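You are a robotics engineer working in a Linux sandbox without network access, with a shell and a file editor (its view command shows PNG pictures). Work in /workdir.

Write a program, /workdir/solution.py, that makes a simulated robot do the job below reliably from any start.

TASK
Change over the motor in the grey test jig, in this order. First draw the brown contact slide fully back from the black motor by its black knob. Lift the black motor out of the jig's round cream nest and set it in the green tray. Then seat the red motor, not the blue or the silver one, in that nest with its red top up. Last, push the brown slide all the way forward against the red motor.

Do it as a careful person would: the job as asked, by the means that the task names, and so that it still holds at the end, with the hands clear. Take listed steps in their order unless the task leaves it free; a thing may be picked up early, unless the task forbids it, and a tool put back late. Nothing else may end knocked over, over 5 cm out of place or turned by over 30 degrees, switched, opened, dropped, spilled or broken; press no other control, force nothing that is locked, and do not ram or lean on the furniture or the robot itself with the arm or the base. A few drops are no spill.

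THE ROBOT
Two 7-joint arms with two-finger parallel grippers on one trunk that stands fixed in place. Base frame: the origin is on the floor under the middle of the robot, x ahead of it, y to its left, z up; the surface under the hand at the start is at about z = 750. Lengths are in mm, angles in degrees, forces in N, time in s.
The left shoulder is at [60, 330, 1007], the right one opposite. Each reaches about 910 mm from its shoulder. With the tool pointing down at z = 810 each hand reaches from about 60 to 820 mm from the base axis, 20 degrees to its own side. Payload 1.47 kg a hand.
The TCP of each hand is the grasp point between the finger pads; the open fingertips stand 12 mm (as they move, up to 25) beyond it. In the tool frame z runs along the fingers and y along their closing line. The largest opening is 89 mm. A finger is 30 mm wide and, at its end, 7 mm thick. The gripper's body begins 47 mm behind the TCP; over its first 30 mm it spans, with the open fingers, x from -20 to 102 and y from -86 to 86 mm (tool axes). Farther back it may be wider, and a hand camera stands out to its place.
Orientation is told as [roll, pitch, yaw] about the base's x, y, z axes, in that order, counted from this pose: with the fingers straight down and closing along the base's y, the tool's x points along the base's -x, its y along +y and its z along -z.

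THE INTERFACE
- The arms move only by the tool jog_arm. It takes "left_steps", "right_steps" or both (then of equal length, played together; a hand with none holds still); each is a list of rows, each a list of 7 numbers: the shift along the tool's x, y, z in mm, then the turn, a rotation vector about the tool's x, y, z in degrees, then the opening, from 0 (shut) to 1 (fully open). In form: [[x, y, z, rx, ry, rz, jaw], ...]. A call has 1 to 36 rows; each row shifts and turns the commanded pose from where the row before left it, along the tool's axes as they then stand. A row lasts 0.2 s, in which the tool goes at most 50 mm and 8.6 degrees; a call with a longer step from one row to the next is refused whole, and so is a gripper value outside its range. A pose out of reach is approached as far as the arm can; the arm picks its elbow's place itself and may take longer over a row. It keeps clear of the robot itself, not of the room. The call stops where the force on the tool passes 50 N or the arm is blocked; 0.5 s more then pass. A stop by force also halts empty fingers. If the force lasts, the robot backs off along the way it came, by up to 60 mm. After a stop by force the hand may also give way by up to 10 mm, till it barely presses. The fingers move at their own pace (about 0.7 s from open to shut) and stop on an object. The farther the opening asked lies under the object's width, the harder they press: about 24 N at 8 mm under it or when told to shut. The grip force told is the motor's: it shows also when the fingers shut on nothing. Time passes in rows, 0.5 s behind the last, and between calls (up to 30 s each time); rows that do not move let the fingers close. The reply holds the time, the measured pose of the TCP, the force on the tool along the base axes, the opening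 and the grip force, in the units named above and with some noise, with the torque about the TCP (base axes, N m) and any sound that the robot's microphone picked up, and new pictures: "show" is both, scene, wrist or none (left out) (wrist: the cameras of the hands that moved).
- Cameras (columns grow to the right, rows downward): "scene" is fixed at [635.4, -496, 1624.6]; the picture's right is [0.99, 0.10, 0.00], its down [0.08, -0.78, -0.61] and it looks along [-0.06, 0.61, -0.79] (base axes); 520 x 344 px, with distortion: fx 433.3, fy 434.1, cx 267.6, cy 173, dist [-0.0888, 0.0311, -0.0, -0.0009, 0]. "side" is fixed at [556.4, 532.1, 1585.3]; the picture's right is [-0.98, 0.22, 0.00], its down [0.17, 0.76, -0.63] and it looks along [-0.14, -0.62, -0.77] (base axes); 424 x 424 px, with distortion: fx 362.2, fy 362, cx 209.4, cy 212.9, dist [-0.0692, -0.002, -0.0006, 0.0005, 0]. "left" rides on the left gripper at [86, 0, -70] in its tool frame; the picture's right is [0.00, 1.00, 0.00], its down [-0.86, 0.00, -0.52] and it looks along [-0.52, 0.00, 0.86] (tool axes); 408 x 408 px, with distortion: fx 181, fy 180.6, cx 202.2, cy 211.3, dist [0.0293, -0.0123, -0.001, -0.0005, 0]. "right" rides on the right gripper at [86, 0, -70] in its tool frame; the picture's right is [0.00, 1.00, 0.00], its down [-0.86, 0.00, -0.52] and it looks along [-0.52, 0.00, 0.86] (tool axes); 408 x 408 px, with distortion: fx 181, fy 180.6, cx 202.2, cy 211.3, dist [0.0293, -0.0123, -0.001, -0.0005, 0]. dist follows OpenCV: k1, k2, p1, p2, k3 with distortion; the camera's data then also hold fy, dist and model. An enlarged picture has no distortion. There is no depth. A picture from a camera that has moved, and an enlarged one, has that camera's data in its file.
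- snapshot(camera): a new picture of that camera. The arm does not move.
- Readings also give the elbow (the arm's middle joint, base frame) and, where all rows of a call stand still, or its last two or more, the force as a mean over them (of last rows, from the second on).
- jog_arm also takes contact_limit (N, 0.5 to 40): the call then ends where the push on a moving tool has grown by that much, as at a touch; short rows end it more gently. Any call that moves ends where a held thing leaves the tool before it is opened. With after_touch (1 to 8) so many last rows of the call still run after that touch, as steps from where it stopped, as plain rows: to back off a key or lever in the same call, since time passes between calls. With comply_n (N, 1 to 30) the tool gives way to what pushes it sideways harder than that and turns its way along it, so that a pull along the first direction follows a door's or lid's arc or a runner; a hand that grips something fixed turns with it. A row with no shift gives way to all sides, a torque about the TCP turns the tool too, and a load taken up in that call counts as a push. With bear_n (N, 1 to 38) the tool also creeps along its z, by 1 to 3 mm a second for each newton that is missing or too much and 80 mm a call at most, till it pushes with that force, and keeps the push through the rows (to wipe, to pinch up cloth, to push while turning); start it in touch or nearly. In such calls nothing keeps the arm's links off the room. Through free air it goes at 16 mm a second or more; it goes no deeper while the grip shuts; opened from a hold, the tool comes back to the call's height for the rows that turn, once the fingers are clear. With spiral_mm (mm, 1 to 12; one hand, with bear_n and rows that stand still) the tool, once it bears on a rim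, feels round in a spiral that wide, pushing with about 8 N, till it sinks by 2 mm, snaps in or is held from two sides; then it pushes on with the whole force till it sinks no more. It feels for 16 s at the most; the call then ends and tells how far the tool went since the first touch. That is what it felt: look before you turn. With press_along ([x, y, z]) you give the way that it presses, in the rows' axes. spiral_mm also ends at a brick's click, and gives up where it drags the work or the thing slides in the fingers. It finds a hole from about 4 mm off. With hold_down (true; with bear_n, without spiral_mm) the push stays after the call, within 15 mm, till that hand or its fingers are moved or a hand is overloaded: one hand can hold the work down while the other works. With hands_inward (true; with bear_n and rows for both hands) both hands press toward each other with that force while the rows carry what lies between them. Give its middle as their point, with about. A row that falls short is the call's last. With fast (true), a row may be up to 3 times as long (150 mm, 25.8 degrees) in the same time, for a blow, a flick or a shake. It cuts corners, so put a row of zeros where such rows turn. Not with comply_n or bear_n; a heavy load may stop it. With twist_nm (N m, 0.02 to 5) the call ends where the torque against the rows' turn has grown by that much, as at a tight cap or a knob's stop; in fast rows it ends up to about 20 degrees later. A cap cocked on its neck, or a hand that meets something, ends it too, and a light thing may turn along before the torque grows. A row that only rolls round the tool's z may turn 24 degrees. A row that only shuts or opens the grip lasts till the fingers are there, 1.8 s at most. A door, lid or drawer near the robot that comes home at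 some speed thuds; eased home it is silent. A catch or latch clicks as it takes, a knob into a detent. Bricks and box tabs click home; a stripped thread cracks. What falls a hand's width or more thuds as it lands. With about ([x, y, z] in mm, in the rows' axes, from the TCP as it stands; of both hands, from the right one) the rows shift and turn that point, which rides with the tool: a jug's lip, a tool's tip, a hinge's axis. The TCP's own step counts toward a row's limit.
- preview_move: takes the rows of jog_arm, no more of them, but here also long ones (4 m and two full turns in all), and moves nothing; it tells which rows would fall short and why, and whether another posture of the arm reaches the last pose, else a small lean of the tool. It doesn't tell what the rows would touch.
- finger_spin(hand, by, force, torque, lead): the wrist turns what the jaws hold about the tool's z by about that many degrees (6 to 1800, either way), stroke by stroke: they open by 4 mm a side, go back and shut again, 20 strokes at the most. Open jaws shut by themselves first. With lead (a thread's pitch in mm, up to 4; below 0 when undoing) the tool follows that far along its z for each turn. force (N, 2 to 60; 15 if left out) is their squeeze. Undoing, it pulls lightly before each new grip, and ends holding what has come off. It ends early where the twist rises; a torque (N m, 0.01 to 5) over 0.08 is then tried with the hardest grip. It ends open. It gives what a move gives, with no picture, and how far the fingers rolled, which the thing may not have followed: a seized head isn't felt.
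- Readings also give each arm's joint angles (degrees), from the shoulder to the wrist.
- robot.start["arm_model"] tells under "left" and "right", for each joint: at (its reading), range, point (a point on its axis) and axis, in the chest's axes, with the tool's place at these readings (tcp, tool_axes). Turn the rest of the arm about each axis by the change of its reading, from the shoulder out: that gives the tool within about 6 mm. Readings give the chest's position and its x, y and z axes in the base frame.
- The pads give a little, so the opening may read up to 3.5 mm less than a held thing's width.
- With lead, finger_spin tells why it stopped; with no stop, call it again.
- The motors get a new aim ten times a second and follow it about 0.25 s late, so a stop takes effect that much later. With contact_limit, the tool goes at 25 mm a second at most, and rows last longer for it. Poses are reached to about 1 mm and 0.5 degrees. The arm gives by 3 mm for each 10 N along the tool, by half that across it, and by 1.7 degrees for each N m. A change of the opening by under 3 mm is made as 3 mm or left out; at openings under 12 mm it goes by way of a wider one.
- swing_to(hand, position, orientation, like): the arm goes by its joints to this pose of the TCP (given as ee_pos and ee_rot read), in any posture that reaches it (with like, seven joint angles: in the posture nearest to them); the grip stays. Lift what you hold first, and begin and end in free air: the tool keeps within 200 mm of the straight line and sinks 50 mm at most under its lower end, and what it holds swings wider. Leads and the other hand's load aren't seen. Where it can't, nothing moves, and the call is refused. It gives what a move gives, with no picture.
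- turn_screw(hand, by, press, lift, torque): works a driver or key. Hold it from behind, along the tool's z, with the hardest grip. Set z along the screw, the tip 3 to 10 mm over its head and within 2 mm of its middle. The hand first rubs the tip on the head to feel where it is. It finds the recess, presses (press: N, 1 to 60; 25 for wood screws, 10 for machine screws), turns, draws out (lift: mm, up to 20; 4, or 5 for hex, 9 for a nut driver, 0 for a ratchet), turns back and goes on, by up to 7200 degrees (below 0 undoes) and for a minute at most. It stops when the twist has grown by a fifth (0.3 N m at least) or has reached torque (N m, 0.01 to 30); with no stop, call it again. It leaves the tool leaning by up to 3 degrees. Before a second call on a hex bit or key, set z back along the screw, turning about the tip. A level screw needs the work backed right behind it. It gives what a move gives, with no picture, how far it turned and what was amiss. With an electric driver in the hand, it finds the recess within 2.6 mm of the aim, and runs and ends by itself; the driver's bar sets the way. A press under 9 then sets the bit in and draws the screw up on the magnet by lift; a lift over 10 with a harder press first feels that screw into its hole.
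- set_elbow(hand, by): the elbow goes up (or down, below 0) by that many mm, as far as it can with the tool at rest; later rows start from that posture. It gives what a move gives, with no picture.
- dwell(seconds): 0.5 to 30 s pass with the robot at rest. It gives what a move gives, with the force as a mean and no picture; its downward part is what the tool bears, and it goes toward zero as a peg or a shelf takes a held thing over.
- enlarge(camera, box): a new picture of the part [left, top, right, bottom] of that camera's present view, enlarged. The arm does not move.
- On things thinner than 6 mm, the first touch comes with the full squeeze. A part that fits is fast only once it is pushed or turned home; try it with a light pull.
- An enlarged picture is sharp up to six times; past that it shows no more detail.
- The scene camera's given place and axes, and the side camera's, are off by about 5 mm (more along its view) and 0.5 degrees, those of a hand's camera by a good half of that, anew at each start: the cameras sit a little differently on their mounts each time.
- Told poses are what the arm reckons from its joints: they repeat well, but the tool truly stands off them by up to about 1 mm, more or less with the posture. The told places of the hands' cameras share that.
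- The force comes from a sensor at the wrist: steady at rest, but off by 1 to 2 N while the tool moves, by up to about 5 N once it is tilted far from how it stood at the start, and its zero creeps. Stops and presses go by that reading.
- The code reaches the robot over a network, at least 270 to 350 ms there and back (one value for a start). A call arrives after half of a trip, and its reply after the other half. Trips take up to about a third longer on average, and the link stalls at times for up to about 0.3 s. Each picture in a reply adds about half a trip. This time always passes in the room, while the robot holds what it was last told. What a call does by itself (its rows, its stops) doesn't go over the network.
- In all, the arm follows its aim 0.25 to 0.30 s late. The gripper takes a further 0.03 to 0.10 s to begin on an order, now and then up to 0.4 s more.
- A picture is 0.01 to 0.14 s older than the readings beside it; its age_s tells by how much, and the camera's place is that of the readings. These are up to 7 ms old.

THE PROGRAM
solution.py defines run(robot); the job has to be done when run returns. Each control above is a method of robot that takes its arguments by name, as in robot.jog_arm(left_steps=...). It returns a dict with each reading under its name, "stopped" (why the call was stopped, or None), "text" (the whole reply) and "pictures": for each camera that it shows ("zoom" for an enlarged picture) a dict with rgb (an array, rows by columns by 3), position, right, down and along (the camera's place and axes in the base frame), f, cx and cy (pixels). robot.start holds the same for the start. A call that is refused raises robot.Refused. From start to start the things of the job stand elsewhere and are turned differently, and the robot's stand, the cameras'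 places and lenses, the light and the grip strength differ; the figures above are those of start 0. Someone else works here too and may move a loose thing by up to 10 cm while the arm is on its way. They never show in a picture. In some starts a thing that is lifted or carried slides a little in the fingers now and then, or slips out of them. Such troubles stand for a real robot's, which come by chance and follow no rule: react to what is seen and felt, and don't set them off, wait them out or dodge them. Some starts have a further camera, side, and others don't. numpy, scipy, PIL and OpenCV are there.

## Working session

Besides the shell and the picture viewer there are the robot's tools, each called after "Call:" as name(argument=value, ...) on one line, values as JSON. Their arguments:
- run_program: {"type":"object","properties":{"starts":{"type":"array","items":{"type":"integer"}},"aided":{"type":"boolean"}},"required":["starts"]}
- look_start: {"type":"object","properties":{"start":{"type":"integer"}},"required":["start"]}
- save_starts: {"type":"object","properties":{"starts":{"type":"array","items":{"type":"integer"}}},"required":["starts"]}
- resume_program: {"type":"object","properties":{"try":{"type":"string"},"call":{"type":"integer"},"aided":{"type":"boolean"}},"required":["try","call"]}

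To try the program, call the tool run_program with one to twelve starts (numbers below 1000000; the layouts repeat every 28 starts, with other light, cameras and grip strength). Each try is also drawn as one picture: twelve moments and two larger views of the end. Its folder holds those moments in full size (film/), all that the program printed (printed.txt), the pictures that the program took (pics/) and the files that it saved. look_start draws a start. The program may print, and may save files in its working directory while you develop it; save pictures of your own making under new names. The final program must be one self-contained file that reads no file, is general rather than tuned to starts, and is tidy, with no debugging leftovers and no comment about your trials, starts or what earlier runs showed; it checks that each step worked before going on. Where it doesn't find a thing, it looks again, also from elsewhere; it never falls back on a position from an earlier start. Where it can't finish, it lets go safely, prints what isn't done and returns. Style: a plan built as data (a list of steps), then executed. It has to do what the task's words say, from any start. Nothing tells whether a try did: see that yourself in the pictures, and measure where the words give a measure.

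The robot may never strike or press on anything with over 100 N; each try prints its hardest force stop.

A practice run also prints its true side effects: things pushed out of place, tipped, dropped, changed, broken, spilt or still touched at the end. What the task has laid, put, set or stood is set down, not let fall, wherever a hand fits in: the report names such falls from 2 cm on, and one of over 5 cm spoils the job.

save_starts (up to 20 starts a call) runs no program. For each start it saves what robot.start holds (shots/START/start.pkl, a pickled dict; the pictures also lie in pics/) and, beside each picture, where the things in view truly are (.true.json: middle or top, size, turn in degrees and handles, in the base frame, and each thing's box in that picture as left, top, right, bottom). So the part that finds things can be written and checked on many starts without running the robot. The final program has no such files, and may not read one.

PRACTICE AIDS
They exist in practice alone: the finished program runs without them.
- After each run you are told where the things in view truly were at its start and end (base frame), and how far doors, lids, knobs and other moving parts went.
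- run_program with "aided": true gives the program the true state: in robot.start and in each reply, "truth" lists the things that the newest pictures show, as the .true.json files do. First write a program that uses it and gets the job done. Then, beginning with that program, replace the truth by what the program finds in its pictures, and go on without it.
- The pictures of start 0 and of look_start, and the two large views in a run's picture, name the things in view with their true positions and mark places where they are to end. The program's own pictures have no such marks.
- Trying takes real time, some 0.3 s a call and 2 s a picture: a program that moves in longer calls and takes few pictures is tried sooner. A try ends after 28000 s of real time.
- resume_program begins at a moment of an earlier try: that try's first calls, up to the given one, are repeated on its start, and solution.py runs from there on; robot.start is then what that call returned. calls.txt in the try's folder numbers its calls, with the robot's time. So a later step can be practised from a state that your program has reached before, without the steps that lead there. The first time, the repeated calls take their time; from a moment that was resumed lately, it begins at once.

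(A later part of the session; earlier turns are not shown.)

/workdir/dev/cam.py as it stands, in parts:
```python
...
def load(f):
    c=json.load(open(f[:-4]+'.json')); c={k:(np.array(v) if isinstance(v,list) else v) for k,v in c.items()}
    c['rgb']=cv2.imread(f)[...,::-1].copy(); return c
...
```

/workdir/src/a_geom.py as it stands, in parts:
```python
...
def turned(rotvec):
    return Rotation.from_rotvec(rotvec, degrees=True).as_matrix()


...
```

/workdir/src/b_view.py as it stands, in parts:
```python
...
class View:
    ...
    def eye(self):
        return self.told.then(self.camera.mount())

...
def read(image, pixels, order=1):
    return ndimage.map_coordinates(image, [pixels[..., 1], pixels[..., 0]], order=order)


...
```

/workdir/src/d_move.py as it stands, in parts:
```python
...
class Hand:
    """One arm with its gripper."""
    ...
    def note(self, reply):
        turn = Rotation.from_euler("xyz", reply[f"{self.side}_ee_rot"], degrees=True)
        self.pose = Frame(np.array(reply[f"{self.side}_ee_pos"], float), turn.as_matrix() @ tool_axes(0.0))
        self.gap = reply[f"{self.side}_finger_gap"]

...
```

```bash
cd /workdir && cat src/a_geom.py; cat dev/trace.py; cat dev/jj.py; cat dev/dry.py
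```

```text
"""Change over the motor in the test jig.

The right hand works the contact slide by its knob. The left hand looks and
carries the motors; it leans forward for the black one, so that it reaches the
green tray and stays under the shelf. Things are found by colour and measured by
fitting their outlines to the left hand camera's pictures.
Lengths are in mm, angles in degrees, forces in N.
"""
from dataclasses import dataclass
from functools import lru_cache
from itertools import groupby, islice, product
from typing import Callable

import cv2
import numpy as np
from scipy import ndimage
from scipy.spatial.transform import Rotation

UP = np.array([0.0, 0.0, 1.0])
BENCH_Z = 750.0

# The left arm.
SHOULDER = np.array([60.0, 330.0, 1007.0])
ARM_LENGTH = 640.0
WRIST_LENGTH = 247.0
WRIST_OFFSET = 76.0
FULL_GAP = 88.9

# Motor: heights count from its foot, along its axis.
MOTOR_R = 17.3
STATOR_TOP = 9.0
CAP_FOOT = 26.0
CAP_EDGE = 28.5
MOTOR_TOP = 30.0
SHAFT_TOP = 40.0
LEAD_HEIGHT = 6.5
LEAD_REACH = 55.0
SPARE_COLOURS = ("red", "blue", "silver")

# Jig: the origin is the middle of the nest's floor, y is the slide's way forward.
BENCH_LEVEL = -47.0
DECK_LEVEL = -12.0
RING_TOP = 5.0
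RING_R = 28.0
NEST_R = 20.0
SLIDE_TRAVEL = 36.0
KNOB_Y = -52.0
KNOB_R = 8.7
KNOB_TOP = 53.2
BLOCK_TOP = 21.0
BLOCK_Y = -49.5
DECK = (-155.0, 85.0, -230.0, 90.0, DECK_LEVEL)      # x from, x to, y from, y to, top
RAIL = (-15.0, 15.0, -128.0, -29.0, 3.0)
DISPLAY = (18.0, 84.0, -222.0, -130.0, 88.0)
DIAL = (-105.0, -160.0, 36.0, 18.0)                  # x, y, radius, top
CABLE = np.array([[90, -142, -36], [165, -130, -25], [181, -114, 18], [194, -54, 205],
                  [203, -26, 365]], float)
CABLE_R = 25.0                                       # with a margin
SPARE_SPOT = np.array([-88.0, 10.0, DECK_LEVEL])     # free deck, to take a new grip on

# The bench about the jig: goods are stacked to both sides, and a shelf with spare leads hangs over the back.
LOW_STOCK = [(-900.0, 900.0, -900.0, -330.0, 60.0), (-900.0, 900.0, 285.0, 900.0, 60.0)]
KEEP_OUT = np.array([[[195, -900, 385], [900, 900, 900]], [[215, 285, -50], [900, 900, 260]],
                     [[185, -900, 100], [260, -210, 400]]], float)  # shelf, tall stack, leads: two corners each

# Green tray: half sizes, and heights over the bench.
TRAY_HALF = np.array([97.0, 92.0])
TRAY_WALL = 4.0
TRAY_FLOOR = 4.0
TRAY_RIM = 14.0

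# Where to look: from places in the base frame, then at places in the jig's frame.
SURVEY_PLACES = [(540.0, 0.0, 980.0), (480.0, -110.0, 1000.0), (520.0, 160.0, 1000.0), (400.0, 30.0, 1000.0)]
JIG_VIEWS = [((15, -20, 95), 0.0, 0.0), ((0, -5, 100), 70.0, 20.0), ((-20, 0, 100), 140.0, 40.0)]  # yaw, lean
TRAY_SEARCH = [(x, y, BENCH_LEVEL) for x, y in ((250, 60), (280, -10), (250, 170), (120, 190))]
MOTOR_SEARCH = [(x, y, DECK_LEVEL) for x, y in ((-90, 170), (0, 0), (200, 60), (80, 190), (-220, 60), (-80, -130))]
VIEW_SHARES = {1: [0.5], 2: [0.3, 0.7], 3: [0.0, 0.5, 1.0]}  # where pictures are taken in a roll of the hand

# Handling.
TRAVEL_MARGIN = 25.0
VIEW_MARGIN = 15.0
CARRY_MARGIN = 10.0
APPROACH = 50.0
FINGER_ROOM = 7.5
SQUEEZE = 20.0
KNOB_OPENING = 38.0
KNOB_SQUEEZE = 5.0
OVERRUN = 8.0
SLIDE_PUSHES = [(12.0, 1.0), (25.0, 3.5), (40.0, 0.0)]  # a force, and how near the stop it has to get
UPRIGHT = 12.0
GRIPS_IN_A_ROW = 3
NEST_PROBES = [(0, 0), (3, 0), (-3, 0), (0, 3), (0, -3), (6, 0), (-6, 0), (0, 0)]  # along and across the pads

# Grips across a motor's can: the fingers' angle to its axis, the TCP's height and set-back, and a cost.
SIDE_GRIPS = [(0, 35.0, 0.0, 0), (40, 37.0, 7.0, 50), (20, 36.5, 4.0, 60), (55, 31.5, 17.0, 200),
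              (35, 34.0, 14.7, 200), (55, 36.0, 17.5, 300), (35, 38.0, 15.2, 300), (90, 26.0, 14.0, 120),
              (70, 31.0, 18.0, 160), (110, 21.0, 18.0, 160), (125, 17.5, 18.5, 200), (145, 15.0, 16.2, 220)]
END_GRIP_COST = 260.0
ASKEW_GRIP_COST = 700.0
STAND_ON_DECK_COST = 600.0
LAY_ON_DECK_COST = 1200.0
ON_LEADS_COST = 2000.0


class Failed(Exception):
    """A step could not be done."""


# ---------------------------------------------------------------- geometry

def unit(v):
    return np.asarray(v, float) / np.linalg.norm(v)


def heading(angle):
    """The level direction at this angle from the base's x."""
    return np.array([np.cos(np.radians(angle)), np.sin(np.radians(angle)), 0.0])


def azimuth(v):
    return float(np.degrees(np.arctan2(v[1], v[0])))


def turned(rotvec):
    return Rotation.from_rotvec(rotvec, degrees=True).as_matrix()


def angle_between(a, b):
    return float(np.degrees(np.arccos(np.clip(unit(a) @ unit(b), -1.0, 1.0))))


def turn_between(axes, other):
    return np.degrees(np.arccos(np.clip(((axes * other).sum((-2, -1)) - 1.0) / 2, -1.0, 1.0)))


@dataclass(frozen=True)
class Frame:
    """A place p with axes R (columns)."""
    p: np.ndarray
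    R: np.ndarray

    def world(self, points):
        return np.asarray(points, float) @ self.R.T + self.p

    def local(self, points):
        return (np.asarray(points, float) - self.p) @ self.R

    def then(self, other):
        return Frame(self.world(other.p), self.R @ other.R)

    def inverse(self):
        return Frame(-self.p @ self.R, self.R.T)

    def shifted(self, by):
        return Frame(self.p + by, self.R)

    def turned_about(self, point, rotvec):
        turn = turned(rotvec)
        return Frame(point + turn @ (self.p - point), turn @ self.R)


def level_frame(place, yaw):
    return Frame(np.asarray(place, float), turned(yaw * UP))


def alike(pose, other):
    return np.linalg.norm(pose.p - other.p) < 12.0 and turn_between(pose.R, other.R) < 20.0


def lathe(*profile, n=48):
    """Points of a round body about z, from (radius, height) pairs."""
    a = np.linspace(0.0, 2.0 * np.pi, n, endpoint=False)
    return np.vstack([np.c_[r * np.cos(a), r * np.sin(a), np.full(n, z)] for r, z in profile])


def corners(low, high):
    return np.array([[x, y, z] for x in (low[0], high[0]) for y in (low[1], high[1])
                     for z in (low[2], high[2])], float)


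def loft(*sections):
    """Corner points of rectangles (x0, x1, y0, y1, z), four in turn for each."""
    return np.array([[[x0, y0, z], [x1, y0, z], [x1, y1, z], [x0, y1, z]]
                     for x0, x1, y0, y1, z in sections], float)


def fingertip(gap):
    """How far the fingertips stand beyond the TCP; the fingers swing on 55 mm links."""
    return float(np.sqrt(55.0 ** 2 - (gap / 2 - 9.0) ** 2) - 30.0)


def hand_parts(gap):
    """The convex parts of a hand in its tool frame: fingers, links and body first."""
    g, t = gap / 2, fingertip(gap)
    finger = loft((-15, 15, g, g + 7, t), (-15, 15, g, g + 11, t - 22), (-15, 15, g, g + 17, t - 46))
    link = loft((-15, 15, g + 4, g + 24, t - 44), (-17, 17, g + 6, g + 40, t - 66),
                (-17, 17, 15, 55, -95))
    body = loft((-22, 22, -42, 42, -47), (-35, 35, -55, 55, -75))
    camera = loft((70, 102, -16, 16, -60), (60, 116, -16, 16, -98), (30, 50, -16, 16, -140))
    wrist = loft((-35, 35, -55, 55, -75), (-42, 42, -46, 46, -150), (-50, 50, -50, 50, -300))
    plug = loft((-68, -35, -24, 24, -100), (-68, -35, -24, 24, -150))
    mirror = np.array([1.0, -1.0, 1.0])
    return [finger, finger * mirror, link, link * mirror, body, camera, wrist, plug]


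@lru_cache(maxsize=None)
def hand_points(gap):
    """Points all over a hand's skin, closest on the fingers."""
    points = []
    for i, part in enumerate(hand_parts(gap)):
        for near, far in zip(part, part[1:]):
            rings = np.linspace(near, far, 2 + int(abs(far[0, 2] - near[0, 2]) / (5 if i < 2 else 14)))
            points.append(np.linspace(rings, np.roll(rings, 1, axis=1), 7).reshape(-1, 3))
    return np.vstack(points)


def tool_axes(yaw, lean=(0.0, 0.0, 0.0)):
    """Fingers down and turned by yaw, then leant by a level rotation vector."""
    return turned(lean) @ turned(yaw * UP) @ np.diag([-1.0, 1.0, -1.0])


def lean_toward(direction, angle):
    """The lean that points the fingers toward a level direction."""
    return angle * np.cross(heading(direction), UP)


def yaw_and_lean(axes):
    """The inverse of tool_axes; the yaw is counted the way the wrist can turn."""
    pivot = np.cross(-UP, axes[:, 2])
    lean = pivot / max(np.linalg.norm(pivot), 1e-9) * angle_between(-UP, axes[:, 2])
    return (azimuth(-turned(-lean) @ axes[:, 0]) + 45.0) % 360.0 - 45.0, lean


def between(start, goal, step, turn):
    """Tool poses from after start up to goal, at most step and turn apart."""
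    (yaw0, lean0), (yaw1, lean1) = yaw_and_lean(start.R), yaw_and_lean(goal.R)
    sweep = 1.1 * np.hypot(yaw1 - yaw0, np.linalg.norm(lean1 - lean0))
    count = int(max(np.linalg.norm(goal.p - start.p) / step, sweep / turn)) + 1
    return [Frame(start.p + t * (goal.p - start.p),
                  tool_axes(yaw0 + t * (yaw1 - yaw0), lean0 + t * (lean1 - lean0)))
            for t in np.arange(1, count + 1) / count]


MOTOR_BODY = lathe((MOTOR_R - 0.3, 0.0), (MOTOR_R, STATOR_TOP), (MOTOR_R, CAP_EDGE), (MOTOR_R - 1.7, MOTOR_TOP))
MOTOR_CAP = lathe((MOTOR_R, CAP_FOOT), (MOTOR_R, CAP_EDGE), (MOTOR_R - 1.7, MOTOR_TOP))
MOTOR_SHAFT = lathe((3.0, MOTOR_TOP), (3.0, SHAFT_TOP), n=8)
MOTOR_LEADS = np.array([[x, side * y, z] for x, y in ((MOTOR_R, 4.0), (LEAD_REACH, 11.0))
                        for side in (-1, 1) for z in (LEAD_HEIGHT - 3.0, LEAD_HEIGHT + 2.0)])
MOTOR_MIDDLE = np.array([0.0, 0.0, MOTOR_TOP / 2])
MOTOR_POINTS = np.vstack([lathe((MOTOR_R, 0.0), (8.0, 0.0), (MOTOR_R, MOTOR_TOP), n=16), MOTOR_SHAFT,
                          *np.linspace(MOTOR_LEADS[:4], MOTOR_LEADS[4:], 6)])
BLOCK = corners((-16.0, BLOCK_Y - 17.5, 3.0), (16.0, BLOCK_Y + 17.5, BLOCK_TOP))
RING = lathe((RING_R, DECK_LEVEL), (RING_R, RING_TOP))
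KNOB = lathe((KNOB_R, BLOCK_TOP), (KNOB_R, KNOB_TOP), n=24) + [0.0, KNOB_Y, 0.0]
PINS = corners((-6.0, -32.0, 5.0), (6.0, -MOTOR_R, 11.0))

LEFT_REST = Frame(np.array([400.0, 240.0, 1000.0]), tool_axes(160.0))
RIGHT_REST = Frame(np.array([330.0, -380.0, 1050.0]), tool_axes(0.0))


# ---- dev trace
import pickle as _pk
np.set_printoptions(precision=1,suppress=True,linewidth=200)
_LOG=open('trace.txt','w')
def _p(*a): print(*a,file=_LOG,flush=True)
def _d(v):
    if isinstance(v,Frame):
        if v.p.ndim>1: return '..'
        return '<%s z>%.0f/%.1f x>%.0f>'%(v.p,azimuth(v.R[:,2]),angle_between(v.R[:,2],UP),azimuth(v.R[:,0]))
    if isinstance(v,(tuple,)): return '('+' '.join(map(_d,v))+')'
    if isinstance(v,(float,np.floating)): return '%.2f'%v
    if isinstance(v,(str,bool,int,np.ndarray,type(None))): return str(v)[:110]
    return '..'
def _wrap(owner,name,pre=False):
    f=owner[name] if isinstance(owner,dict) else getattr(owner,name)
    def g(*a,**k):
        if pre: _p('>',name,_d(a))
        try: r=f(*a,**k)
        except Exception as e: _p(name,'raised',repr(e)[:200]); raise
        h=a[0]
        _p(name,'' if pre else _d(a),'->',_d(r),('at '+_d(h.pose)+' gap %s F %s t %s'%(h.gap,h._f,h._t)) if isinstance(h,Hand) else '')
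        return r
    if isinstance(owner,dict): owner[name]=g
    else: setattr(owner,name,g)
_note=Hand.note
def _n(s,r):
    _note(s,r); s._f=r[s.side+'_force']; s._t=r['clock']; s._j=r[s.side+'_joint angles']
    if r.get('stopped') and 'as was asked' not in r['stopped']: _p('STOP',s.side,r['stopped'],_d(s.pose),s._j)
Hand.note=_n
for _m in ('feel','grip','can_reach'): _wrap(Hand,_m)
for _m in ('pick_up','carry'): _wrap(Job,_m,True)
for _m in ('choose_way',): _wrap(Job,_m)
for _m in ('fit_jig','fit_slide','measure_tray','measure_motor'): _wrap(globals(),_m)
_cnt=[0]; _truth=[None]
def _keep(name):
    f=globals()[name]
    def g(views,*a):
        _cnt[0]+=1; vs=views if isinstance(views,list) else [views]
        pk=lambda x:('F',x.p,x.R) if isinstance(x,Frame) else ('Room',x.jig.p,x.jig.R,x.blocks) if isinstance(x,Room) else x if isinstance(x,(str,np.ndarray,float,tuple)) else None
        _pk.dump(dict(pics=[v._pic for v in vs],gaps=[v._gap for v in vs],on_tool=pk(vs[0].camera.on_tool),error=vs[0].camera.error,args=[pk(x) for x in a],truth=_truth[0]),open('k%02d_%s.pkl'%(_cnt[0],name),'wb'))
        _p('k%02d'%_cnt[0],name)
        return f(views,*a)
    globals()[name]=g
_vi=View.__init__
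def _v(s,pic,cam,gap): _vi(s,pic,cam,gap); s._pic=pic; s._gap=gap
View.__init__=_v
for _m in ('measure_motor','spot_motors','measure_tray','fit_jig','fit_slide'): _keep(_m)
_play=Hand.play; _J=[]
def _pl(s,rows,**k):
    a=(s.pose.p,s.pose.R,s._j); r=_play(s,rows,**k)
    _J.append((s.side,*a,rows,s.pose.p,s.pose.R,s._j,r)); _pk.dump((s.robot.start.get('arm_model'),_J),open('jogs.pkl','wb')); return r
Hand.play=_pl
exec(open('/workdir/dev/base.py').read())
np.set_printoptions(precision=0)
for d in sys.argv[1:]:
    M,J=pickle.load(open(glob.glob('runs/%s/jogs.pkl'%d)[-1],'rb')); print(d)
    for side,p0,R0,j0,rows,p1,R1,j1,st in J:
        if side=='left' and np.abs(np.subtract(j1,j0)).max()>8: print(len(rows),desc(Frame(p1,R1)).replace('. ',' '),np.round(j1).astype(int))
exec(open('/workdir/dev/base.py').read())
from multiprocessing import Pool
G=all_grips()
class FH:
    def __init__(s): s.pose=LEFT_REST; s.opening=s.gap=FULL_GAP; s.least=999; s.n=0; s.reach=0
    def move(s,*goals,step=35.,turn=8.):
        for g in goals:
            for p in between(s.pose,g,step,turn):
                s.n+=1; s.least=min(s.least,s.job.room().headroom(p.world(hand_points(FULL_GAP if s.opening>60 else 50.)))+CABLE_R-5)
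                if strain(p,p.p)==np.inf: s.reach+=1
            s.pose=g
    def feel(s,g,*a,**k): s.move(g if s.opening!=SQUEEZE else g.shifted(10*UP),step=10.); return 0
    def grip(s,o): s.opening=o; s.gap=max(o,35)
    def can_reach(s,*g): return True
def one(a):
    k,seed=a; rng=np.random.default_rng(seed)
    T=truths(k); n=np.array([t for t in T if 'nest' in t['name']][0]['top']); tr=[t for t in T if t['name']=='tested motor tray'][0]
    j=Job.__new__(Job); j.left=FH(); j.left.job=j; j.grips=G; j.jig=level_frame(n,0); j.drawn=36; j.in_vain=[]; j.motors={'black':n+15*UP,'blue':n+[-43,222,-28],'silver':n+[-41,159,-28]}
    tp=np.array(tr['top'])-[0,0,4]
    if seed:
        for _ in range(99):
            q=tp+heading(rng.uniform(0,360))*rng.uniform(40,100)
            if q[0]-n[0]>200 and q[1]-n[1]>-60 and q[1]-n[1]<190: tp=q; break
    tray=level_frame(tp,tr['yaw']); out=[]
    def shot(pt=None,r=None):
        if pt is not None: out.append('%.0f'%azimuth((easy_axes(pt).T@j.left.pose.R)[:,0]))
        return 1
    j.zoom=j.snapshot=shot; globals()['fit_motor']=lambda v,m,*a:(m,1.)
    t0=time.time()
    try:
        out.append('T%d'%len(j.look_round(j.jig.world(TRAY_SEARCH[0]),170.,1)))
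        j.look_round(n+15*UP,75.,3,70.)
        out.append(str(j.move_motor('black',seat_of(j.jig),tray_goals(tray)))+str(tray.local(j.motors['black'])[:2].round())+desc(j.left.pose).split(']')[1])
        j.look_round(j.motors['black'],75.,3,70.); out.append('T%d'%len(j.look_round(tray.p,170.,1)))
        j.look_round(j.jig.world(MOTOR_SEARCH[0]),150.,2); m=level_frame(n+[-130,163,-43],174); j.look_round(m.world(MOTOR_MIDDLE),75.,3,70.)
        out.append(str(j.move_motor('red',m,[(0,seat_of(j.jig))]))); j.travel(LEFT_REST)
    except Failed as e: out.append('FAILED '+str(e))
    return '%d %s %s | cable %.0f rows %d reach %d %.0fs'%(k,(tp-n)[:2].round(),' '.join(out),j.left.least,j.left.n,j.left.reach,time.time()-t0)
if __name__=='__main__':
    with Pool(2) as p: print('\n'.join(p.map(one,[(k,int(sys.argv[1])*(k+1)) for k in range(28)])).replace('-90 0 90','A').replace('90 0 -90','A').replace('-90 -0 90','A').replace('90 -0 -90','A'))
```

```bash
cd /workdir && ls runs | tail -20; python dev/jj.py '020*353' | head -120
```

```text
013_start437
013_start440
013_start443
014_start427
015_start310
015_start311
015_start312
015_start313
015_start328
015_start427
016_start336
016_start340
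016_start342
016_start350
016_start353
017_start353
018_start353
019_start353
020_start353
020_start429
020*353
9 [540   1 980.] yaw 0 lean 0>0 [  56   24  -28   86   11   73 -153]
4 [531   1 892.] yaw 0 lean 0>0 [  58   26  -28   98   14   59 -154]
12 [516  16 897.] yaw 70 lean 20>-109 [  56   21  -32  107   37   59 -105]
12 [496  21 897.] yaw 140 lean 40>-40 [ 69   7 -25 134  85   0 -80]
12 [ 399  241 1000.] yaw 160 lean 0>126 [ 44 -27 -25 134 -12  71   6]
13 [493 -31 903.] yaw 170 lean 18>-40 [ 52  11 -13 121   5  30  26]
13 [493 -30 903.] yaw 111 lean 18>-40 [ 44  11  -5 121   2  29 -31]
12 [658 117 876.] yaw 160 lean 42>-19 [ 20  23   3 123  19  -9 -18]
16 [504  28 885.] yaw 235 lean 10>-34 [ 76  16 -44 119  17  40  78]
18 [504  28 885.] yaw 146 lean 10>-35 [ 65  14 -32 120  11  39  -8]
18 [505  28 885.] yaw 56 lean 10>-35 [ 51  12 -17 120   6  38 -94]
18 [482  43 872.] yaw 144 lean 40>-36 [  47    9   -4  128  129   -5 -123]
14 [510  25 833.] yaw 144 lean 40>-36 [  53   19  -12  121  135    0 -128]
30 [851  50 812.] yaw 155 lean 40>-25 [ 35  74 -34  50  60  28 -35]
7 [822  62 828.] yaw 155 lean 40>-25 [ 39  63 -31  66  62  24 -43]
12 [810  63 824.] yaw 101 lean 42>-19 [ 38  59 -23  73  54  13 -96]
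15 [810  63 825.] yaw 175 lean 42>-20 [ 44  62 -33  71  68  18 -27]
15 [810  64 825.] yaw 250 lean 42>-19 [ 47  65 -41  71  76  22  46]
13 [750  85 876.] yaw 190 lean 42>-20 [ 52  46 -36  92  72  16 -21]
14 [425 190 934.] yaw 189 lean 0>54 [ 132   30 -118  135   30   64    6]
13 [426 190 934.] yaw 129 lean 0>103 [ 143   22 -126  135   20   60  -46]
14 [386 182 846.] yaw 66 lean 0>-141 [ 150   16 -125  149   20   42 -105]
18 [386 182 845.] yaw 155 lean 0>-58 [ 134   27 -109  148   36   48  -28]
18 [386 183 845.] yaw 246 lean 0>66 [ 125   46 -102  145   53   61   50]
18 [385 182 839.] yaw 152 lean 0>152 [ 134   26 -108  148   35   46  -30]
14 [384 182 789.] yaw 152 lean 0>-73 [117  17 -88 151  32  33 -28]
5 [385 182 808.] yaw 152 lean 0>-55 [127  20 -99 150  33  38 -28]
21 [515  20 847.] yaw 157 lean 0>112 [ 83  38 -58 105  38  59 -13]
16 [505  28 885.] yaw 236 lean 10>-34 [103  40 -78 116  51  54  56]
18 [505  28 885.] yaw 146 lean 10>-36 [ 94  26 -64 118  34  45 -24]
18 [504  27 885.] yaw 56 lean 10>-33 [  80   18  -48  119   20   41 -104]
20 [400 240 999.] yaw 160 lean 0>-96 [ 61 -32 -38 134 -20  73  13]
12 [495 -14 903.] yaw 172 lean 16>-38 [ 73  13 -36 120  13  34  21]
13 [495 -14 904.] yaw 112 lean 16>-39 [ 63  11 -25 120   9  34 -36]
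12 [400 239 999.] yaw 160 lean 0>-20 [ 49 -28 -29 135 -14  71   8]
```

```bash
cd /workdir && cat dev/base.py && cat > dev/ik.py <<'EOF'
exec(open('/workdir/dev/base.py').read())
M,J=pickle.load(open(glob.glob('runs/020*353/jogs.pkl')[-1],'rb'))
L=M['left']
if __name__=='__main__':
    print(L if not isinstance(L,dict) else {k:v for k,v in L.items()})
EOF
python dev/ik.py
```

```text
import pickle,glob,time,json,sys
for f in 'a_geom b_view c_find d_move e_job'.split(): exec(compile(open(f'/workdir/src/{f}.py').read(),f,'exec'))
exec('\n'.join(open('/workdir/dev/p1.py').read().split("if __name__")[0].split('\n')[2:]))
np.set_printoptions(precision=1,suppress=True,linewidth=200)
def wrap(a): return (a+180)%360-180
def truths(k):
    out=[]
    for f in glob.glob(f'/workdir/shots/{k}/pics/*.true.json'):
        T=json.load(open(f)); out+=T['things'] if isinstance(T,dict) else T
    return out
def desc(t):
    y,l=yaw_and_lean(t.R); return '%s yaw %.0f lean %.0f>%.0f'%(t.p,y,np.linalg.norm(l),azimuth(t.R[:,2]))
def loadk(f):
    d=pickle.load(open(f,'rb')); cam=Camera.__new__(Camera); cam.on_tool=Frame(*d['on_tool'][1:]); cam.error=d['error']; cam.gains=np.ones(3,np.float32)
    def un(x):
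        if isinstance(x,tuple) and isinstance(x[0],str) and x[0]=='F': return Frame(*x[1:])
        if isinstance(x,tuple) and isinstance(x[0],str) and x[0]=='Room':
            r=Room.__new__(Room); r.jig=Frame(x[1],x[2]); r.blocks=x[3]; return r
        return x
    return [View(p,cam,g) for p,g in zip(d['pics'],d['gaps'])],[un(a) for a in d['args']],d['truth']
def mot(m): return 'None' if m is None else '%s tilt %.1f>%.0f lead %.0f'%(m.world(MOTOR_MIDDLE),angle_between(m.R[:,2],UP),azimuth(m.R[:,2]),azimuth(m.R[:,0]))

import re,os
def loadm(f):
    V,a,T=loadk(f)
    if len(a)==2:
        J=np.array(re.search(r'fit_jig .*-> \(<\[(.*?)\]',open(os.path.dirname(f)+'/trace.txt').read())[1].split(),float); a=[Room(level_frame(J,0),36,[]),*a]
    return V,a,T
{'at': [63.23, -24.43, -23.9, 116.89, -9.71, 85.71, -138.01], 'range': [[-175.0, 175.0], [-116.0, 118.0], [-175.0, 175.0], [-3.0, 181.0], [-175.0, 175.0], [-95.0, 178.0], [-175.0, 175.0]], 'point': [[60.0, 330.0, 0.0], [60.0, 330.0, 0.0], [5.4, 438.2, 266.8], [44.1, 408.8, 286.6], [310.9, 186.2, 337.3], [310.9, 186.2, 337.3], [367.5, 135.4, 240.3]], 'axis': [[0.0, 0.0, -1.0], [0.8928, 0.4504, 0.0], [0.1863, -0.3693, -0.9104], [0.6501, 0.7411, -0.1676], [-0.7413, 0.6671, 0.0745], [0.669, 0.7433, 0.0007], [-0.0007, -0.0003, 1.0]], 'slides': [False, False, False, False, False, False, False], 'tcp': [367.6, 135.4, 90.5], 'tool_axes': [[-1.0, -0.0001, -0.0007], [-0.0001, 1.0, 0.0003], [0.0007, 0.0003, -1.0]]}
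```

```bash
cd /workdir && cat > dev/ik.py <<'EOF'
exec(open('/workdir/dev/base.py').read())
def _load(d): return pickle.load(open(glob.glob('/workdir/runs/%s/jogs.pkl'%d)[-1],'rb'))
M,J=_load('020*353')
L=M['left']; AT=np.array(L['at']); PT=np.array(L['point']); AX=np.array(L['axis']); RNG=np.array(L['range'])
CH=np.array([0,0,1007.])
def rod(a,t):
    K=np.array([[0,-a[2],a[1]],[a[2],0,-a[0]],[-a[1],a[0],0]]); return np.eye(3)+np.sin(t)*K+(1-np.cos(t))*K@K
def fk(q):
    R=np.eye(3); t=np.zeros(3); P=[];A=[]
    for i in range(7):
        P.append(R@PT[i]+t); A.append(R@AX[i])
        r=rod(AX[i],np.radians(q[i]-AT[i])); t=t+R@(PT[i]-r@PT[i]); R=R@r
    p=R@np.array(L['tcp'])+t; P=np.array(P);A=np.array(A)
    return p+CH,R@np.array(L['tool_axes']).T,np.vstack([np.cross(A,p-P).T/1000,A.T]),P+CH
def ik(q,p,R,w=np.ones(7),bias=None,k=0.,n=12):
    q=np.array(q,float)
    for it in range(n):
        p0,R0,Jm,_=fk(q); e=np.r_[(p-p0)/1000,Rotation.from_matrix(R@R0.T).as_rotvec()]
        if it and np.abs(e).max()<2e-4: break
        Jw=Jm*w; Pi=Jw.T@np.linalg.inv(Jw@Jw.T+1e-5*np.eye(6))
        dq=w*(Pi@e)
        if bias is not None and it==0: dq+=(np.eye(7)-w[:,None]*Pi@Jm)@(k*np.radians(bias-q))
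        dq*=min(1,0.3/max(np.abs(dq).max(),1e-9))
        q=np.clip(q+np.degrees(dq),*RNG.T)
    p0,R0,_,_=fk(q)
    return q,np.linalg.norm(p-p0)
def replay(j,**kw):
    side,p0,R0,j0,rows,p1,R1,j1,st=j; q=np.array(j0,float); p,R,_,_=fk(q)
    for r in rows:
        p=p+R@r[:3]; R=R@turned(r[3:6]); q,_=ik(q,p,R,**kw)
    return q
if __name__=='__main__':
    np.set_printoptions(precision=0)
    for j in J:
        if j[0]=='left' and np.abs(np.subtract(j[3],j[7])).max()>8:
            print(len(j[4]),(fk(j[7])[0]-j[5]),np.array(j[7]),replay(j)-j[7])
EOF
python dev/ik.py
```

```text
9 [1. 0. 0.] [  56.   24.  -28.   86.   11.   73. -153.] [ 2.  0. -3.  0.  1.  0. -1.]
4 [0. 0. 1.] [  58.   26.  -28.   98.   14.   59. -154.] [-1. -0.  1. -0. -1. -0.  0.]
12 [1. 1. 1.] [  56.   21.  -32.  107.   37.   59. -105.] [ 1.  0. -1. -0.  0.  1. -0.]
12 [0. 0. 0.] [ 69.   7. -25. 134.  85.  -0. -80.] [-0.  0.  0. -0.  2. -0. -2.]
12 [ 0.  0. -0.] [ 44. -27. -25. 134. -12.  71.   6.] [ 1. -0. -1.  0. -0. -0.  1.]
13 [ 0.  0. -0.] [ 52.  11. -13. 121.   5.  30.  26.] [ 3.  0. -3.  0.  1. -0. -1.]
13 [-0.  0. -0.] [ 44.  11.  -5. 121.   2.  29. -31.] [ 1.  0. -1. -0.  0.  0. -1.]
12 [ 0. -0.  1.] [ 20.  23.   3. 123.  19.  -9. -18.] [-1.  0.  0.  0. -2. -0.  2.]
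16 [ 0. -0.  0.] [ 76.  16. -44. 119.  17.  40.  78.] [ 2.  0. -2. -0.  1.  0. -1.]
18 [-0.  0. -0.] [ 65.  14. -32. 120.  11.  39.  -8.] [-1. -0.  1. -0. -1. -0.  0.]
18 [ 0. -0.  0.] [ 51.  12. -17. 120.   6.  38. -94.] [ 3.  0. -3. -0.  1.  0. -0.]
18 [1. 1. 0.] [  47.    9.   -4.  128.  129.   -5. -123.] [ 0.  0. -0. -0.  2.  0. -3.]
14 [ 0. -0.  0.] [  53.   19.  -12.  121.  135.   -0. -128.] [ 0. -0. -0.  0.  2.  0. -2.]
30 [ 0. -0.  0.] [ 35.  74. -34.  50.  60.  28. -35.] [ -31.   16.  114.  -16.   30.  -80. -128.]
7 [ 0. -0.  0.] [ 39.  63. -31.  66.  62.  24. -43.] [ 0.  0. -1.  0.  1.  0. -0.]
12 [-0. -0. -1.] [ 38.  59. -23.  73.  54.  13. -96.] [-0. -0.  0. -0.  0. -0. -1.]
15 [0. 0. 1.] [ 44.  62. -33.  71.  68.  18. -27.] [ 0.  0. -0. -0.  0.  0. -0.]
15 [ 0. -0.  1.] [ 47.  65. -41.  71.  76.  22.  46.] [ 0.  0. -0. -0. -0.  1.  0.]
13 [-0. -1. -1.] [ 52.  46. -36.  92.  72.  16. -21.] [ 0.  0. -0. -0.  0. -0. -0.]
14 [-0. -0.  0.] [ 132.   30. -118.  135.   30.   64.    6.] [ 4. -4. -3.  0. -4. -2.  3.]
13 [ 0. -0. -0.] [ 143.   22. -126.  135.   20.   60.  -46.] [ 1. -0. -1.  0. -0. -0. -0.]
14 [-0.  0. -0.] [ 150.   16. -125.  149.   20.   42. -105.] [ 6. -2. -6.  0. -4. -1.  3.]
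18 [-0.  0. -0.] [ 134.   27. -109.  148.   36.   48.  -28.] [ 0. -0. -0. -0. -1.  0.  1.]
18 [ 0. -1.  0.] [ 125.   46. -102.  145.   53.   61.   50.] [-0.  0.  0.  0.  0.  0. -0.]
18 [ 0. -1.  0.] [ 134.   26. -108.  148.   35.   46.  -30.] [ 0. -0. -0.  0. -0. -0.  0.]
14 [-0.  0. -0.] [117.  17. -88. 151.  32.  33. -28.] [-0.  1.  0. -0.  1.  1. -1.]
5 [-0. -0.  0.] [127.  20. -99. 150.  33.  38. -28.] [ 0. -0. -0. -0. -0.  0.  0.]
21 [-0. -0. -0.] [ 83.  38. -58. 105.  38.  59. -13.] [ 1.  1. -1.  0.  1.  0. -1.]
16 [-0. -0. -0.] [103.  40. -78. 116.  51.  54.  56.] [-0. -1.  1. -0. -1. -0.  1.]
18 [ 0.  0. -0.] [ 94.  26. -64. 118.  34.  45. -24.] [ 0.  0. -0.  0.  0. -0.  0.]
18 [-1. -0. -0.] [  80.   18.  -48.  119.   20.   41. -104.] [-0. -0.  0.  0.  0. -0. -0.]
20 [-0. -0.  0.] [ 61. -32. -38. 134. -20.  73.  13.] [ 2. -1. -1. -0. -1.  1.  1.]
12 [ 0.  1. -0.] [ 73.  13. -36. 120.  13.  34.  21.] [ 1.  0. -1. -0.  1.  0. -0.]
13 [ 0.  0. -0.] [ 63.  11. -25. 120.   9.  34. -36.] [ 2.  0. -2. -0.  0.  0. -0.]
12 [1. 0. 0.] [ 49. -28. -29. 135. -14.  71.   8.] [ 1. -0. -1. -0. -0.  0.  0.]
```

```bash
cd /workdir && cut -c1-110 runs/020_start353/calls.txt | head -90; cat dev/t3.py; cat build.sh
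```

```text
1 2.9 s jog_arm
2 5.7 s jog_arm
3 6.1 s snapshot
4 8.0 s jog_arm
5 8.4 s enlarge
6 11.8 s jog_arm
7 12.1 s enlarge
8 15.6 s jog_arm
9 15.9 s enlarge
10 20.1 s jog_arm
11 23.8 s jog_arm
12 25.4 s jog_arm
13 28.1 s jog_arm
14 29.6 s jog_arm
15 35.1 s jog_arm
16 36.6 s jog_arm
17 38.4 s jog_arm
18 42.5 s jog_arm
19 46.0 s jog_arm
20 46.3 s enlarge
21 50.0 s jog_arm
22 50.3 s enlarge
23 54.1 s jog_arm
24 54.4 s snapshot
25 59.0 s jog_arm
26 59.4 s enlarge
27 64.1 s jog_arm
28 64.4 s enlarge
29 69.1 s jog_arm
30 69.5 s enlarge
31 72.7 s preview_move
32 74.2 s jog_arm
33 78.9 s jog_arm
34 79.4 s enlarge
35 83.3 s jog_arm
36 84.6 s jog_arm
37 86.3 s jog_arm
38 93.7 s jog_arm
39 94.0 s snapshot
40 94.5 s snapshot
41 96.2 s jog_arm
42 100.0 s jog_arm
43 101.3 s jog_arm
44 103.5 s jog_arm
45 106.8 s jog_arm
46 108.3 s jog_arm
47 108.7 s enlarge
48 112.7 s jog_arm
49 113.1 s enlarge
50 117.1 s jog_arm
51 117.5 s enlarge
52 121.2 s jog_arm
53 121.6 s snapshot
54 125.6 s jog_arm
55 126.0 s snapshot
56 129.7 s jog_arm
57 130.0 s snapshot
58 134.1 s jog_arm
59 134.4 s enlarge
60 139.1 s jog_arm
61 139.4 s enlarge
62 144.1 s jog_arm
63 144.5 s enlarge
64 146.7 s preview_move
65 148.0 s jog_arm
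66 152.6 s jog_arm
67 152.9 s enlarge
68 156.8 s jog_arm
69 158.0 s jog_arm
70 160.1 s jog_arm
71 165.2 s jog_arm
72 165.6 s snapshot
73 167.0 s jog_arm
74 170.0 s jog_arm
75 171.3 s jog_arm
76 173.5 s jog_arm
77 177.7 s jog_arm
78 179.2 s jog_arm
79 179.5 s enlarge
80 184.2 s jog_arm
81 184.5 s enlarge
82 189.2 s jog_arm
83 189.6 s enlarge
84 194.8 s jog_arm
85 198.3 s jog_arm
86 200.0 s jog_arm
87 202.7 s jog_arm
88 204.2 s jog_arm
89 209.7 s jog_arm
90 210.9 s jog_arm

def run(robot):
    h=Hand(robot,'left'); h.opening=SQUEEZE
    def show(t,r): h.note(r); print(t,r['clock'],r['left_ee_pos'],r['left_joint angles'],r['left_elbow'],[l for l in r['text'].split('\n') if not l.startswith(('left_','right_','chest','clock'))])
    pick=h.pose; place=Frame(np.array([851.,49.1,791.]),pick.R)
    show('elbow',robot.set_elbow(hand='left',by=300.))
    show('elbow',robot.set_elbow(hand='left',by=300.))
    show('go',robot.jog_arm(left_steps=h.rows([place.shifted(30*UP)],15.,6.)))
    for x,y in [(770,84),(690,60),(600,40),(510,24),(510,24),(600,40),(690,60),(770,84)]:
        show('go',robot.jog_arm(left_steps=h.rows([Frame(np.array([x,y,880.]),pick.R)],15.,6.)))
    show('elbow',robot.set_elbow(hand='left',by=300.))
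#!/bin/bash
cd /workdir; (for f in src/a_geom.py src/b_view.py src/c_find.py src/d_move.py; do cat $f; echo; done; cat src/e_job.py "$@") > solution.py
```

```bash
cd /workdir && cat > dev/t3.py <<'EOF'

def run(robot):
    h=Hand(robot,'left')
    def show(t,r): h.note(r); print(t,r['clock'],r['left_ee_pos'],r['left_ee_rot'],r['left_joint angles'],r['left_elbow'],r['stopped'],[l for l in r['text'].split('\n') if not l.startswith(('left_','right_','chest','clock'))])
    print(robot.start['left_ee_pos'],robot.start['left_joint angles'],robot.start['left_elbow'])
    for i in range(3):
        try: show('elbow',robot.set_elbow(hand='left',by=300.))
        except robot.Refused as e: print('refused',e)
EOF
./build.sh dev/t3.py
```

```text
(no output)
```

Call:
resume_program(try="020_start353", call=63)

```text
start 353: the program ran to its end; ended at 149 s after 3 calls; force stops 0; side effects: none; picture: runs/021_start353/film.png
truly, at the start (base frame, mm): run test jig contact slide middle [515.0, -30.0, 815.0], slid to 36.0 (shut 0.0, open 36.0); nutless brushless motor middle [496.0, 20.0, 802.0], turned -90.0 degrees; tested motor tray top [857.0, 44.0, 754.0], turned 73.0 degrees; nutless brushless motor middle [366.0, 185.0, 758.0], turned -96.0 degrees; run test jig nest top [515.0, 20.0, 797.0], turned -90.0 degrees; run test jig throttle dial middle [410.0, -140.0, 798.0], turned to 0.0 degrees (shut 0.0, open 150.0); motor rotor middle [515.0, 20.0, 817.0], turned to 0.0 degrees (shut 0.0, open 360.0); spare test lead middle [717.0, -210.0, 1117.0], turned -90.0 degrees; spare test lead middle [717.0, -240.0, 1107.0], turned -90.0 degrees; spare test lead middle [717.0, -270.0, 1097.0], turned -90.0 degrees; motor rotor middle [385.0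, 183.0, 774.0], turned to 0.0 degrees (shut 0.0, open 360.0); spare test lead middle [717.0, -300.0, 1087.0], turned -90.0 degrees; motor rotor middle [474.0, 179.0, 774.0], turned to 0.0 degrees (shut 0.0, open 360.0); untested motor tray middle [410.0, 212.0, 757.0], turned -90.0 degrees; spare test lead middle [717.0, -330.0, 1117.0], turned -90.0 degrees; motor rotor middle [472.0, 242.0, 774.0], turned to 0.0 degrees (shut 0.0, open 360.0)
truly, at the end (base frame, mm): run test jig contact slide middle [515.0, -66.0, 815.0], slid to -0.0 (shut 0.0, open 36.0); nutless brushless motor middle [840.0, 41.0, 759.0], turned -77.0 degrees; tested motor tray top [857.0, 44.0, 754.0], turned 73.0 degrees; nutless brushless motor middle [366.0, 185.0, 758.0], turned -96.0 degrees; run test jig nest top [515.0, 20.0, 797.0], turned -90.0 degrees; motor rotor middle [385.0, 183.0, 774.0], turned to 0.0 degrees (shut 0.0, open 360.0); untested motor tray middle [410.0, 212.0, 757.0], turned -90.0 degrees; motor rotor middle [474.0, 179.0, 774.0], turned to 0.0 degrees (shut 0.0, open 360.0); nutless brushless motor middle [455.0, 177.0, 758.0], turned -85.0 degrees; motor rotor middle [472.0, 242.0, 774.0], turned to 0.0 degrees (shut 0.0, open 360.0); nutless brushless motor middle [453.0, 242.0, 758.0], turned -91.0 degrees; motor tray pack middle [458.0, 450.0, 715.0], turned -90.0 degrees; clip lead middle [332.0, -347.0, 729.0]; clip lead middle [321.0, -332.0, 726.0]; run test jig throttle dial middle [410.0, -140.0, 798.0], turned to 0.0 degrees (shut 0.0, open 150.0); clip lead middle [312.0, -320.0, 725.0]
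truly, parts that move: run test jig contact slide slides from 0 (shut) to 36 (open) mm: 36 at the start, -0 to 36 on the way, -0 at the end; run test jig throttle dial turns from 0 (shut) to 150 (open) degrees: 0 at the start, 0 to 0 on the way, 0 at the end; motor rotor turns from 0 (shut) to 360 (open) degrees: 0 at the start, 0 to 0 on the way, 0 at the end; motor rotor turns from 0 (shut) to 360 (open) degrees: 0 at the start, 0 to 0 on the way, 0 at the end; motor rotor turns from 0 (shut) to 360 (open) degrees: 0 at the start, 0 to 0 on the way, 0 at the end; motor rotor turns from 0 (shut) to 360 (open) degrees: 0 at the start, 0 to 0 on the way, 0 at the end; motor rotor turns from 0 (shut) to 360 (open) degrees: 0.4 at the start, 0.4 to 0.4 on the way, 0.4 at the end; motor rotor turns from 0 (shut) to 360 (open) degrees: 0.4 at the start, 0.4 to 0.4 on the way, 0.4 at the end
[386.1, 182.7, 845.3] [124.9, 45.8, -102.1, 145.5, 53.2, 60.6, 50.1] [-12.9, 135.0, 1219.1]
elbow 146.4 [386.2, 182.9, 845.0] [0.0, 0.2, -114.4] [150.5, 16.2, -125.0, 149.1, 19.6, 42.1, 75.2] [34.8, 267.0, 1297.0] None ['left hand out of reach, approached as far as the arm can: row 1']
elbow 147.8 [386.1, 182.6, 845.2] [0.0, 0.2, -114.4] [166.0, 12.3, -140.8, 149.5, 11.6, 40.7, 81.3] [45.9, 292.0, 1302.1] None ['left hand out of reach, approached as far as the arm can: row 1']
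elbow 149.0 [386.1, 182.4, 845.3] [0.0, 0.2, -114.4] [165.9, 12.4, -140.7, 149.5, 11.7, 40.7, 81.2] [45.9, 292.0, 1302.1] None ['left hand out of reach, approached as far as the arm can: row 1']
```

Call:
resume_program(try="020_start353", call=26)

```text
start 353: the program ran to its end; ended at 64 s after 3 calls; force stops 0; side effects: none; picture: runs/022_start353/film.png
truly, at the start (base frame, mm): run test jig contact slide middle [515.0, -30.0, 815.0], slid to 36.0 (shut 0.0, open 36.0); nutless brushless motor middle [496.0, 20.0, 802.0], turned -90.0 degrees; tested motor tray top [857.0, 44.0, 754.0], turned 73.0 degrees; nutless brushless motor middle [366.0, 185.0, 758.0], turned -96.0 degrees; run test jig nest top [515.0, 20.0, 797.0], turned -90.0 degrees; run test jig throttle dial middle [410.0, -140.0, 798.0], turned to 0.0 degrees (shut 0.0, open 150.0); motor rotor middle [515.0, 20.0, 817.0], turned to 0.0 degrees (shut 0.0, open 360.0); spare test lead middle [717.0, -210.0, 1117.0], turned -90.0 degrees; spare test lead middle [717.0, -240.0, 1107.0], turned -90.0 degrees; spare test lead middle [717.0, -270.0, 1097.0], turned -90.0 degrees; motor rotor middle [385.0, 183.0, 774.0], turned to 0.0 degrees (shut 0.0, open 360.0); spare test lead middle [717.0, -300.0, 1087.0], turned -90.0 degrees; motor rotor middle [474.0, 179.0, 774.0], turned to 0.0 degrees (shut 0.0, open 360.0); untested motor tray middle [410.0, 212.0, 757.0], turned -90.0 degrees; spare test lead middle [717.0, -330.0, 1117.0], turned -90.0 degrees; motor rotor middle [472.0, 242.0, 774.0], turned to 0.0 degrees (shut 0.0, open 360.0)
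truly, at the end (base frame, mm): run test jig contact slide middle [515.0, -66.0, 815.0], slid to -0.0 (shut 0.0, open 36.0); nutless brushless motor middle [496.0, 20.0, 802.0], turned -90.0 degrees; tested motor tray top [857.0, 44.0, 754.0], turned 73.0 degrees; nutless brushless motor middle [366.0, 185.0, 758.0], turned -96.0 degrees; run test jig nest top [515.0, 20.0, 797.0], turned -90.0 degrees; motor rotor middle [515.0, 20.0, 817.0], turned to 0.0 degrees (shut 0.0, open 360.0); motor rotor middle [474.0, 179.0, 774.0], turned to 0.0 degrees (shut 0.0, open 360.0); nutless brushless motor middle [455.0, 177.0, 758.0], turned -85.0 degrees; run test jig throttle dial middle [410.0, -140.0, 798.0], turned to 0.0 degrees (shut 0.0, open 150.0); motor rotor middle [385.0, 183.0, 774.0], turned to 0.0 degrees (shut 0.0, open 360.0); motor rotor middle [472.0, 242.0, 774.0], turned to 0.0 degrees (shut 0.0, open 360.0); untested motor tray middle [410.0, 212.0, 757.0], turned -90.0 degrees; nutless brushless motor middle [453.0, 242.0, 758.0], turned -91.0 degrees; clip lead middle [332.0, -347.0, 729.0]; clip lead middle [321.0, -332.0, 726.0]; clip lead middle [312.0, -320.0, 725.0]
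truly, parts that move: run test jig contact slide slides from 0 (shut) to 36 (open) mm: 36 at the start, -0 to 36 on the way, -0 at the end; run test jig throttle dial turns from 0 (shut) to 150 (open) degrees: 0 at the start, 0 to 0 on the way, 0 at the end; motor rotor turns from 0 (shut) to 360 (open) degrees: 0 at the start, 0 to 0 on the way, 0 at the end; motor rotor turns from 0 (shut) to 360 (open) degrees: 0 at the start, 0 to 0 on the way, 0 at the end; motor rotor turns from 0 (shut) to 360 (open) degrees: 0 at the start, 0 to 0 on the way, 0 at the end; motor rotor turns from 0 (shut) to 360 (open) degrees: 0 at the start, 0 to 0 on the way, 0 at the end
[504.3, 27.6, 884.9] [76.2, 16.2, -43.8, 119.1, 17.2, 40.0, 77.7] [123.1, 224.0, 1278.1]
elbow 61.2 [504.2, 27.6, 885.2] [10.1, 0.2, -124.5] [46.6, 12.1, -12.7, 119.6, 4.0, 38.6, 87.0] [144.8, 257.0, 1283.0] None ['left hand out of reach, approached as far as the arm can: row 1']
elbow 62.3 [504.6, 27.8, 885.1] [10.1, 0.1, -124.5] [46.7, 12.1, -12.9, 119.6, 4.1, 38.6, 86.8] [144.8, 257.0, 1283.0] None ['left hand out of reach, approached as far as the arm can: row 1']
elbow 63.5 [504.6, 27.8, 885.1] [10.1, 0.1, -124.5] [46.7, 12.1, -12.9, 119.6, 4.1, 38.6, 86.8] [144.8, 257.0, 1283.0] None ['left hand out of reach, approached as far as the arm can: row 1']
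```

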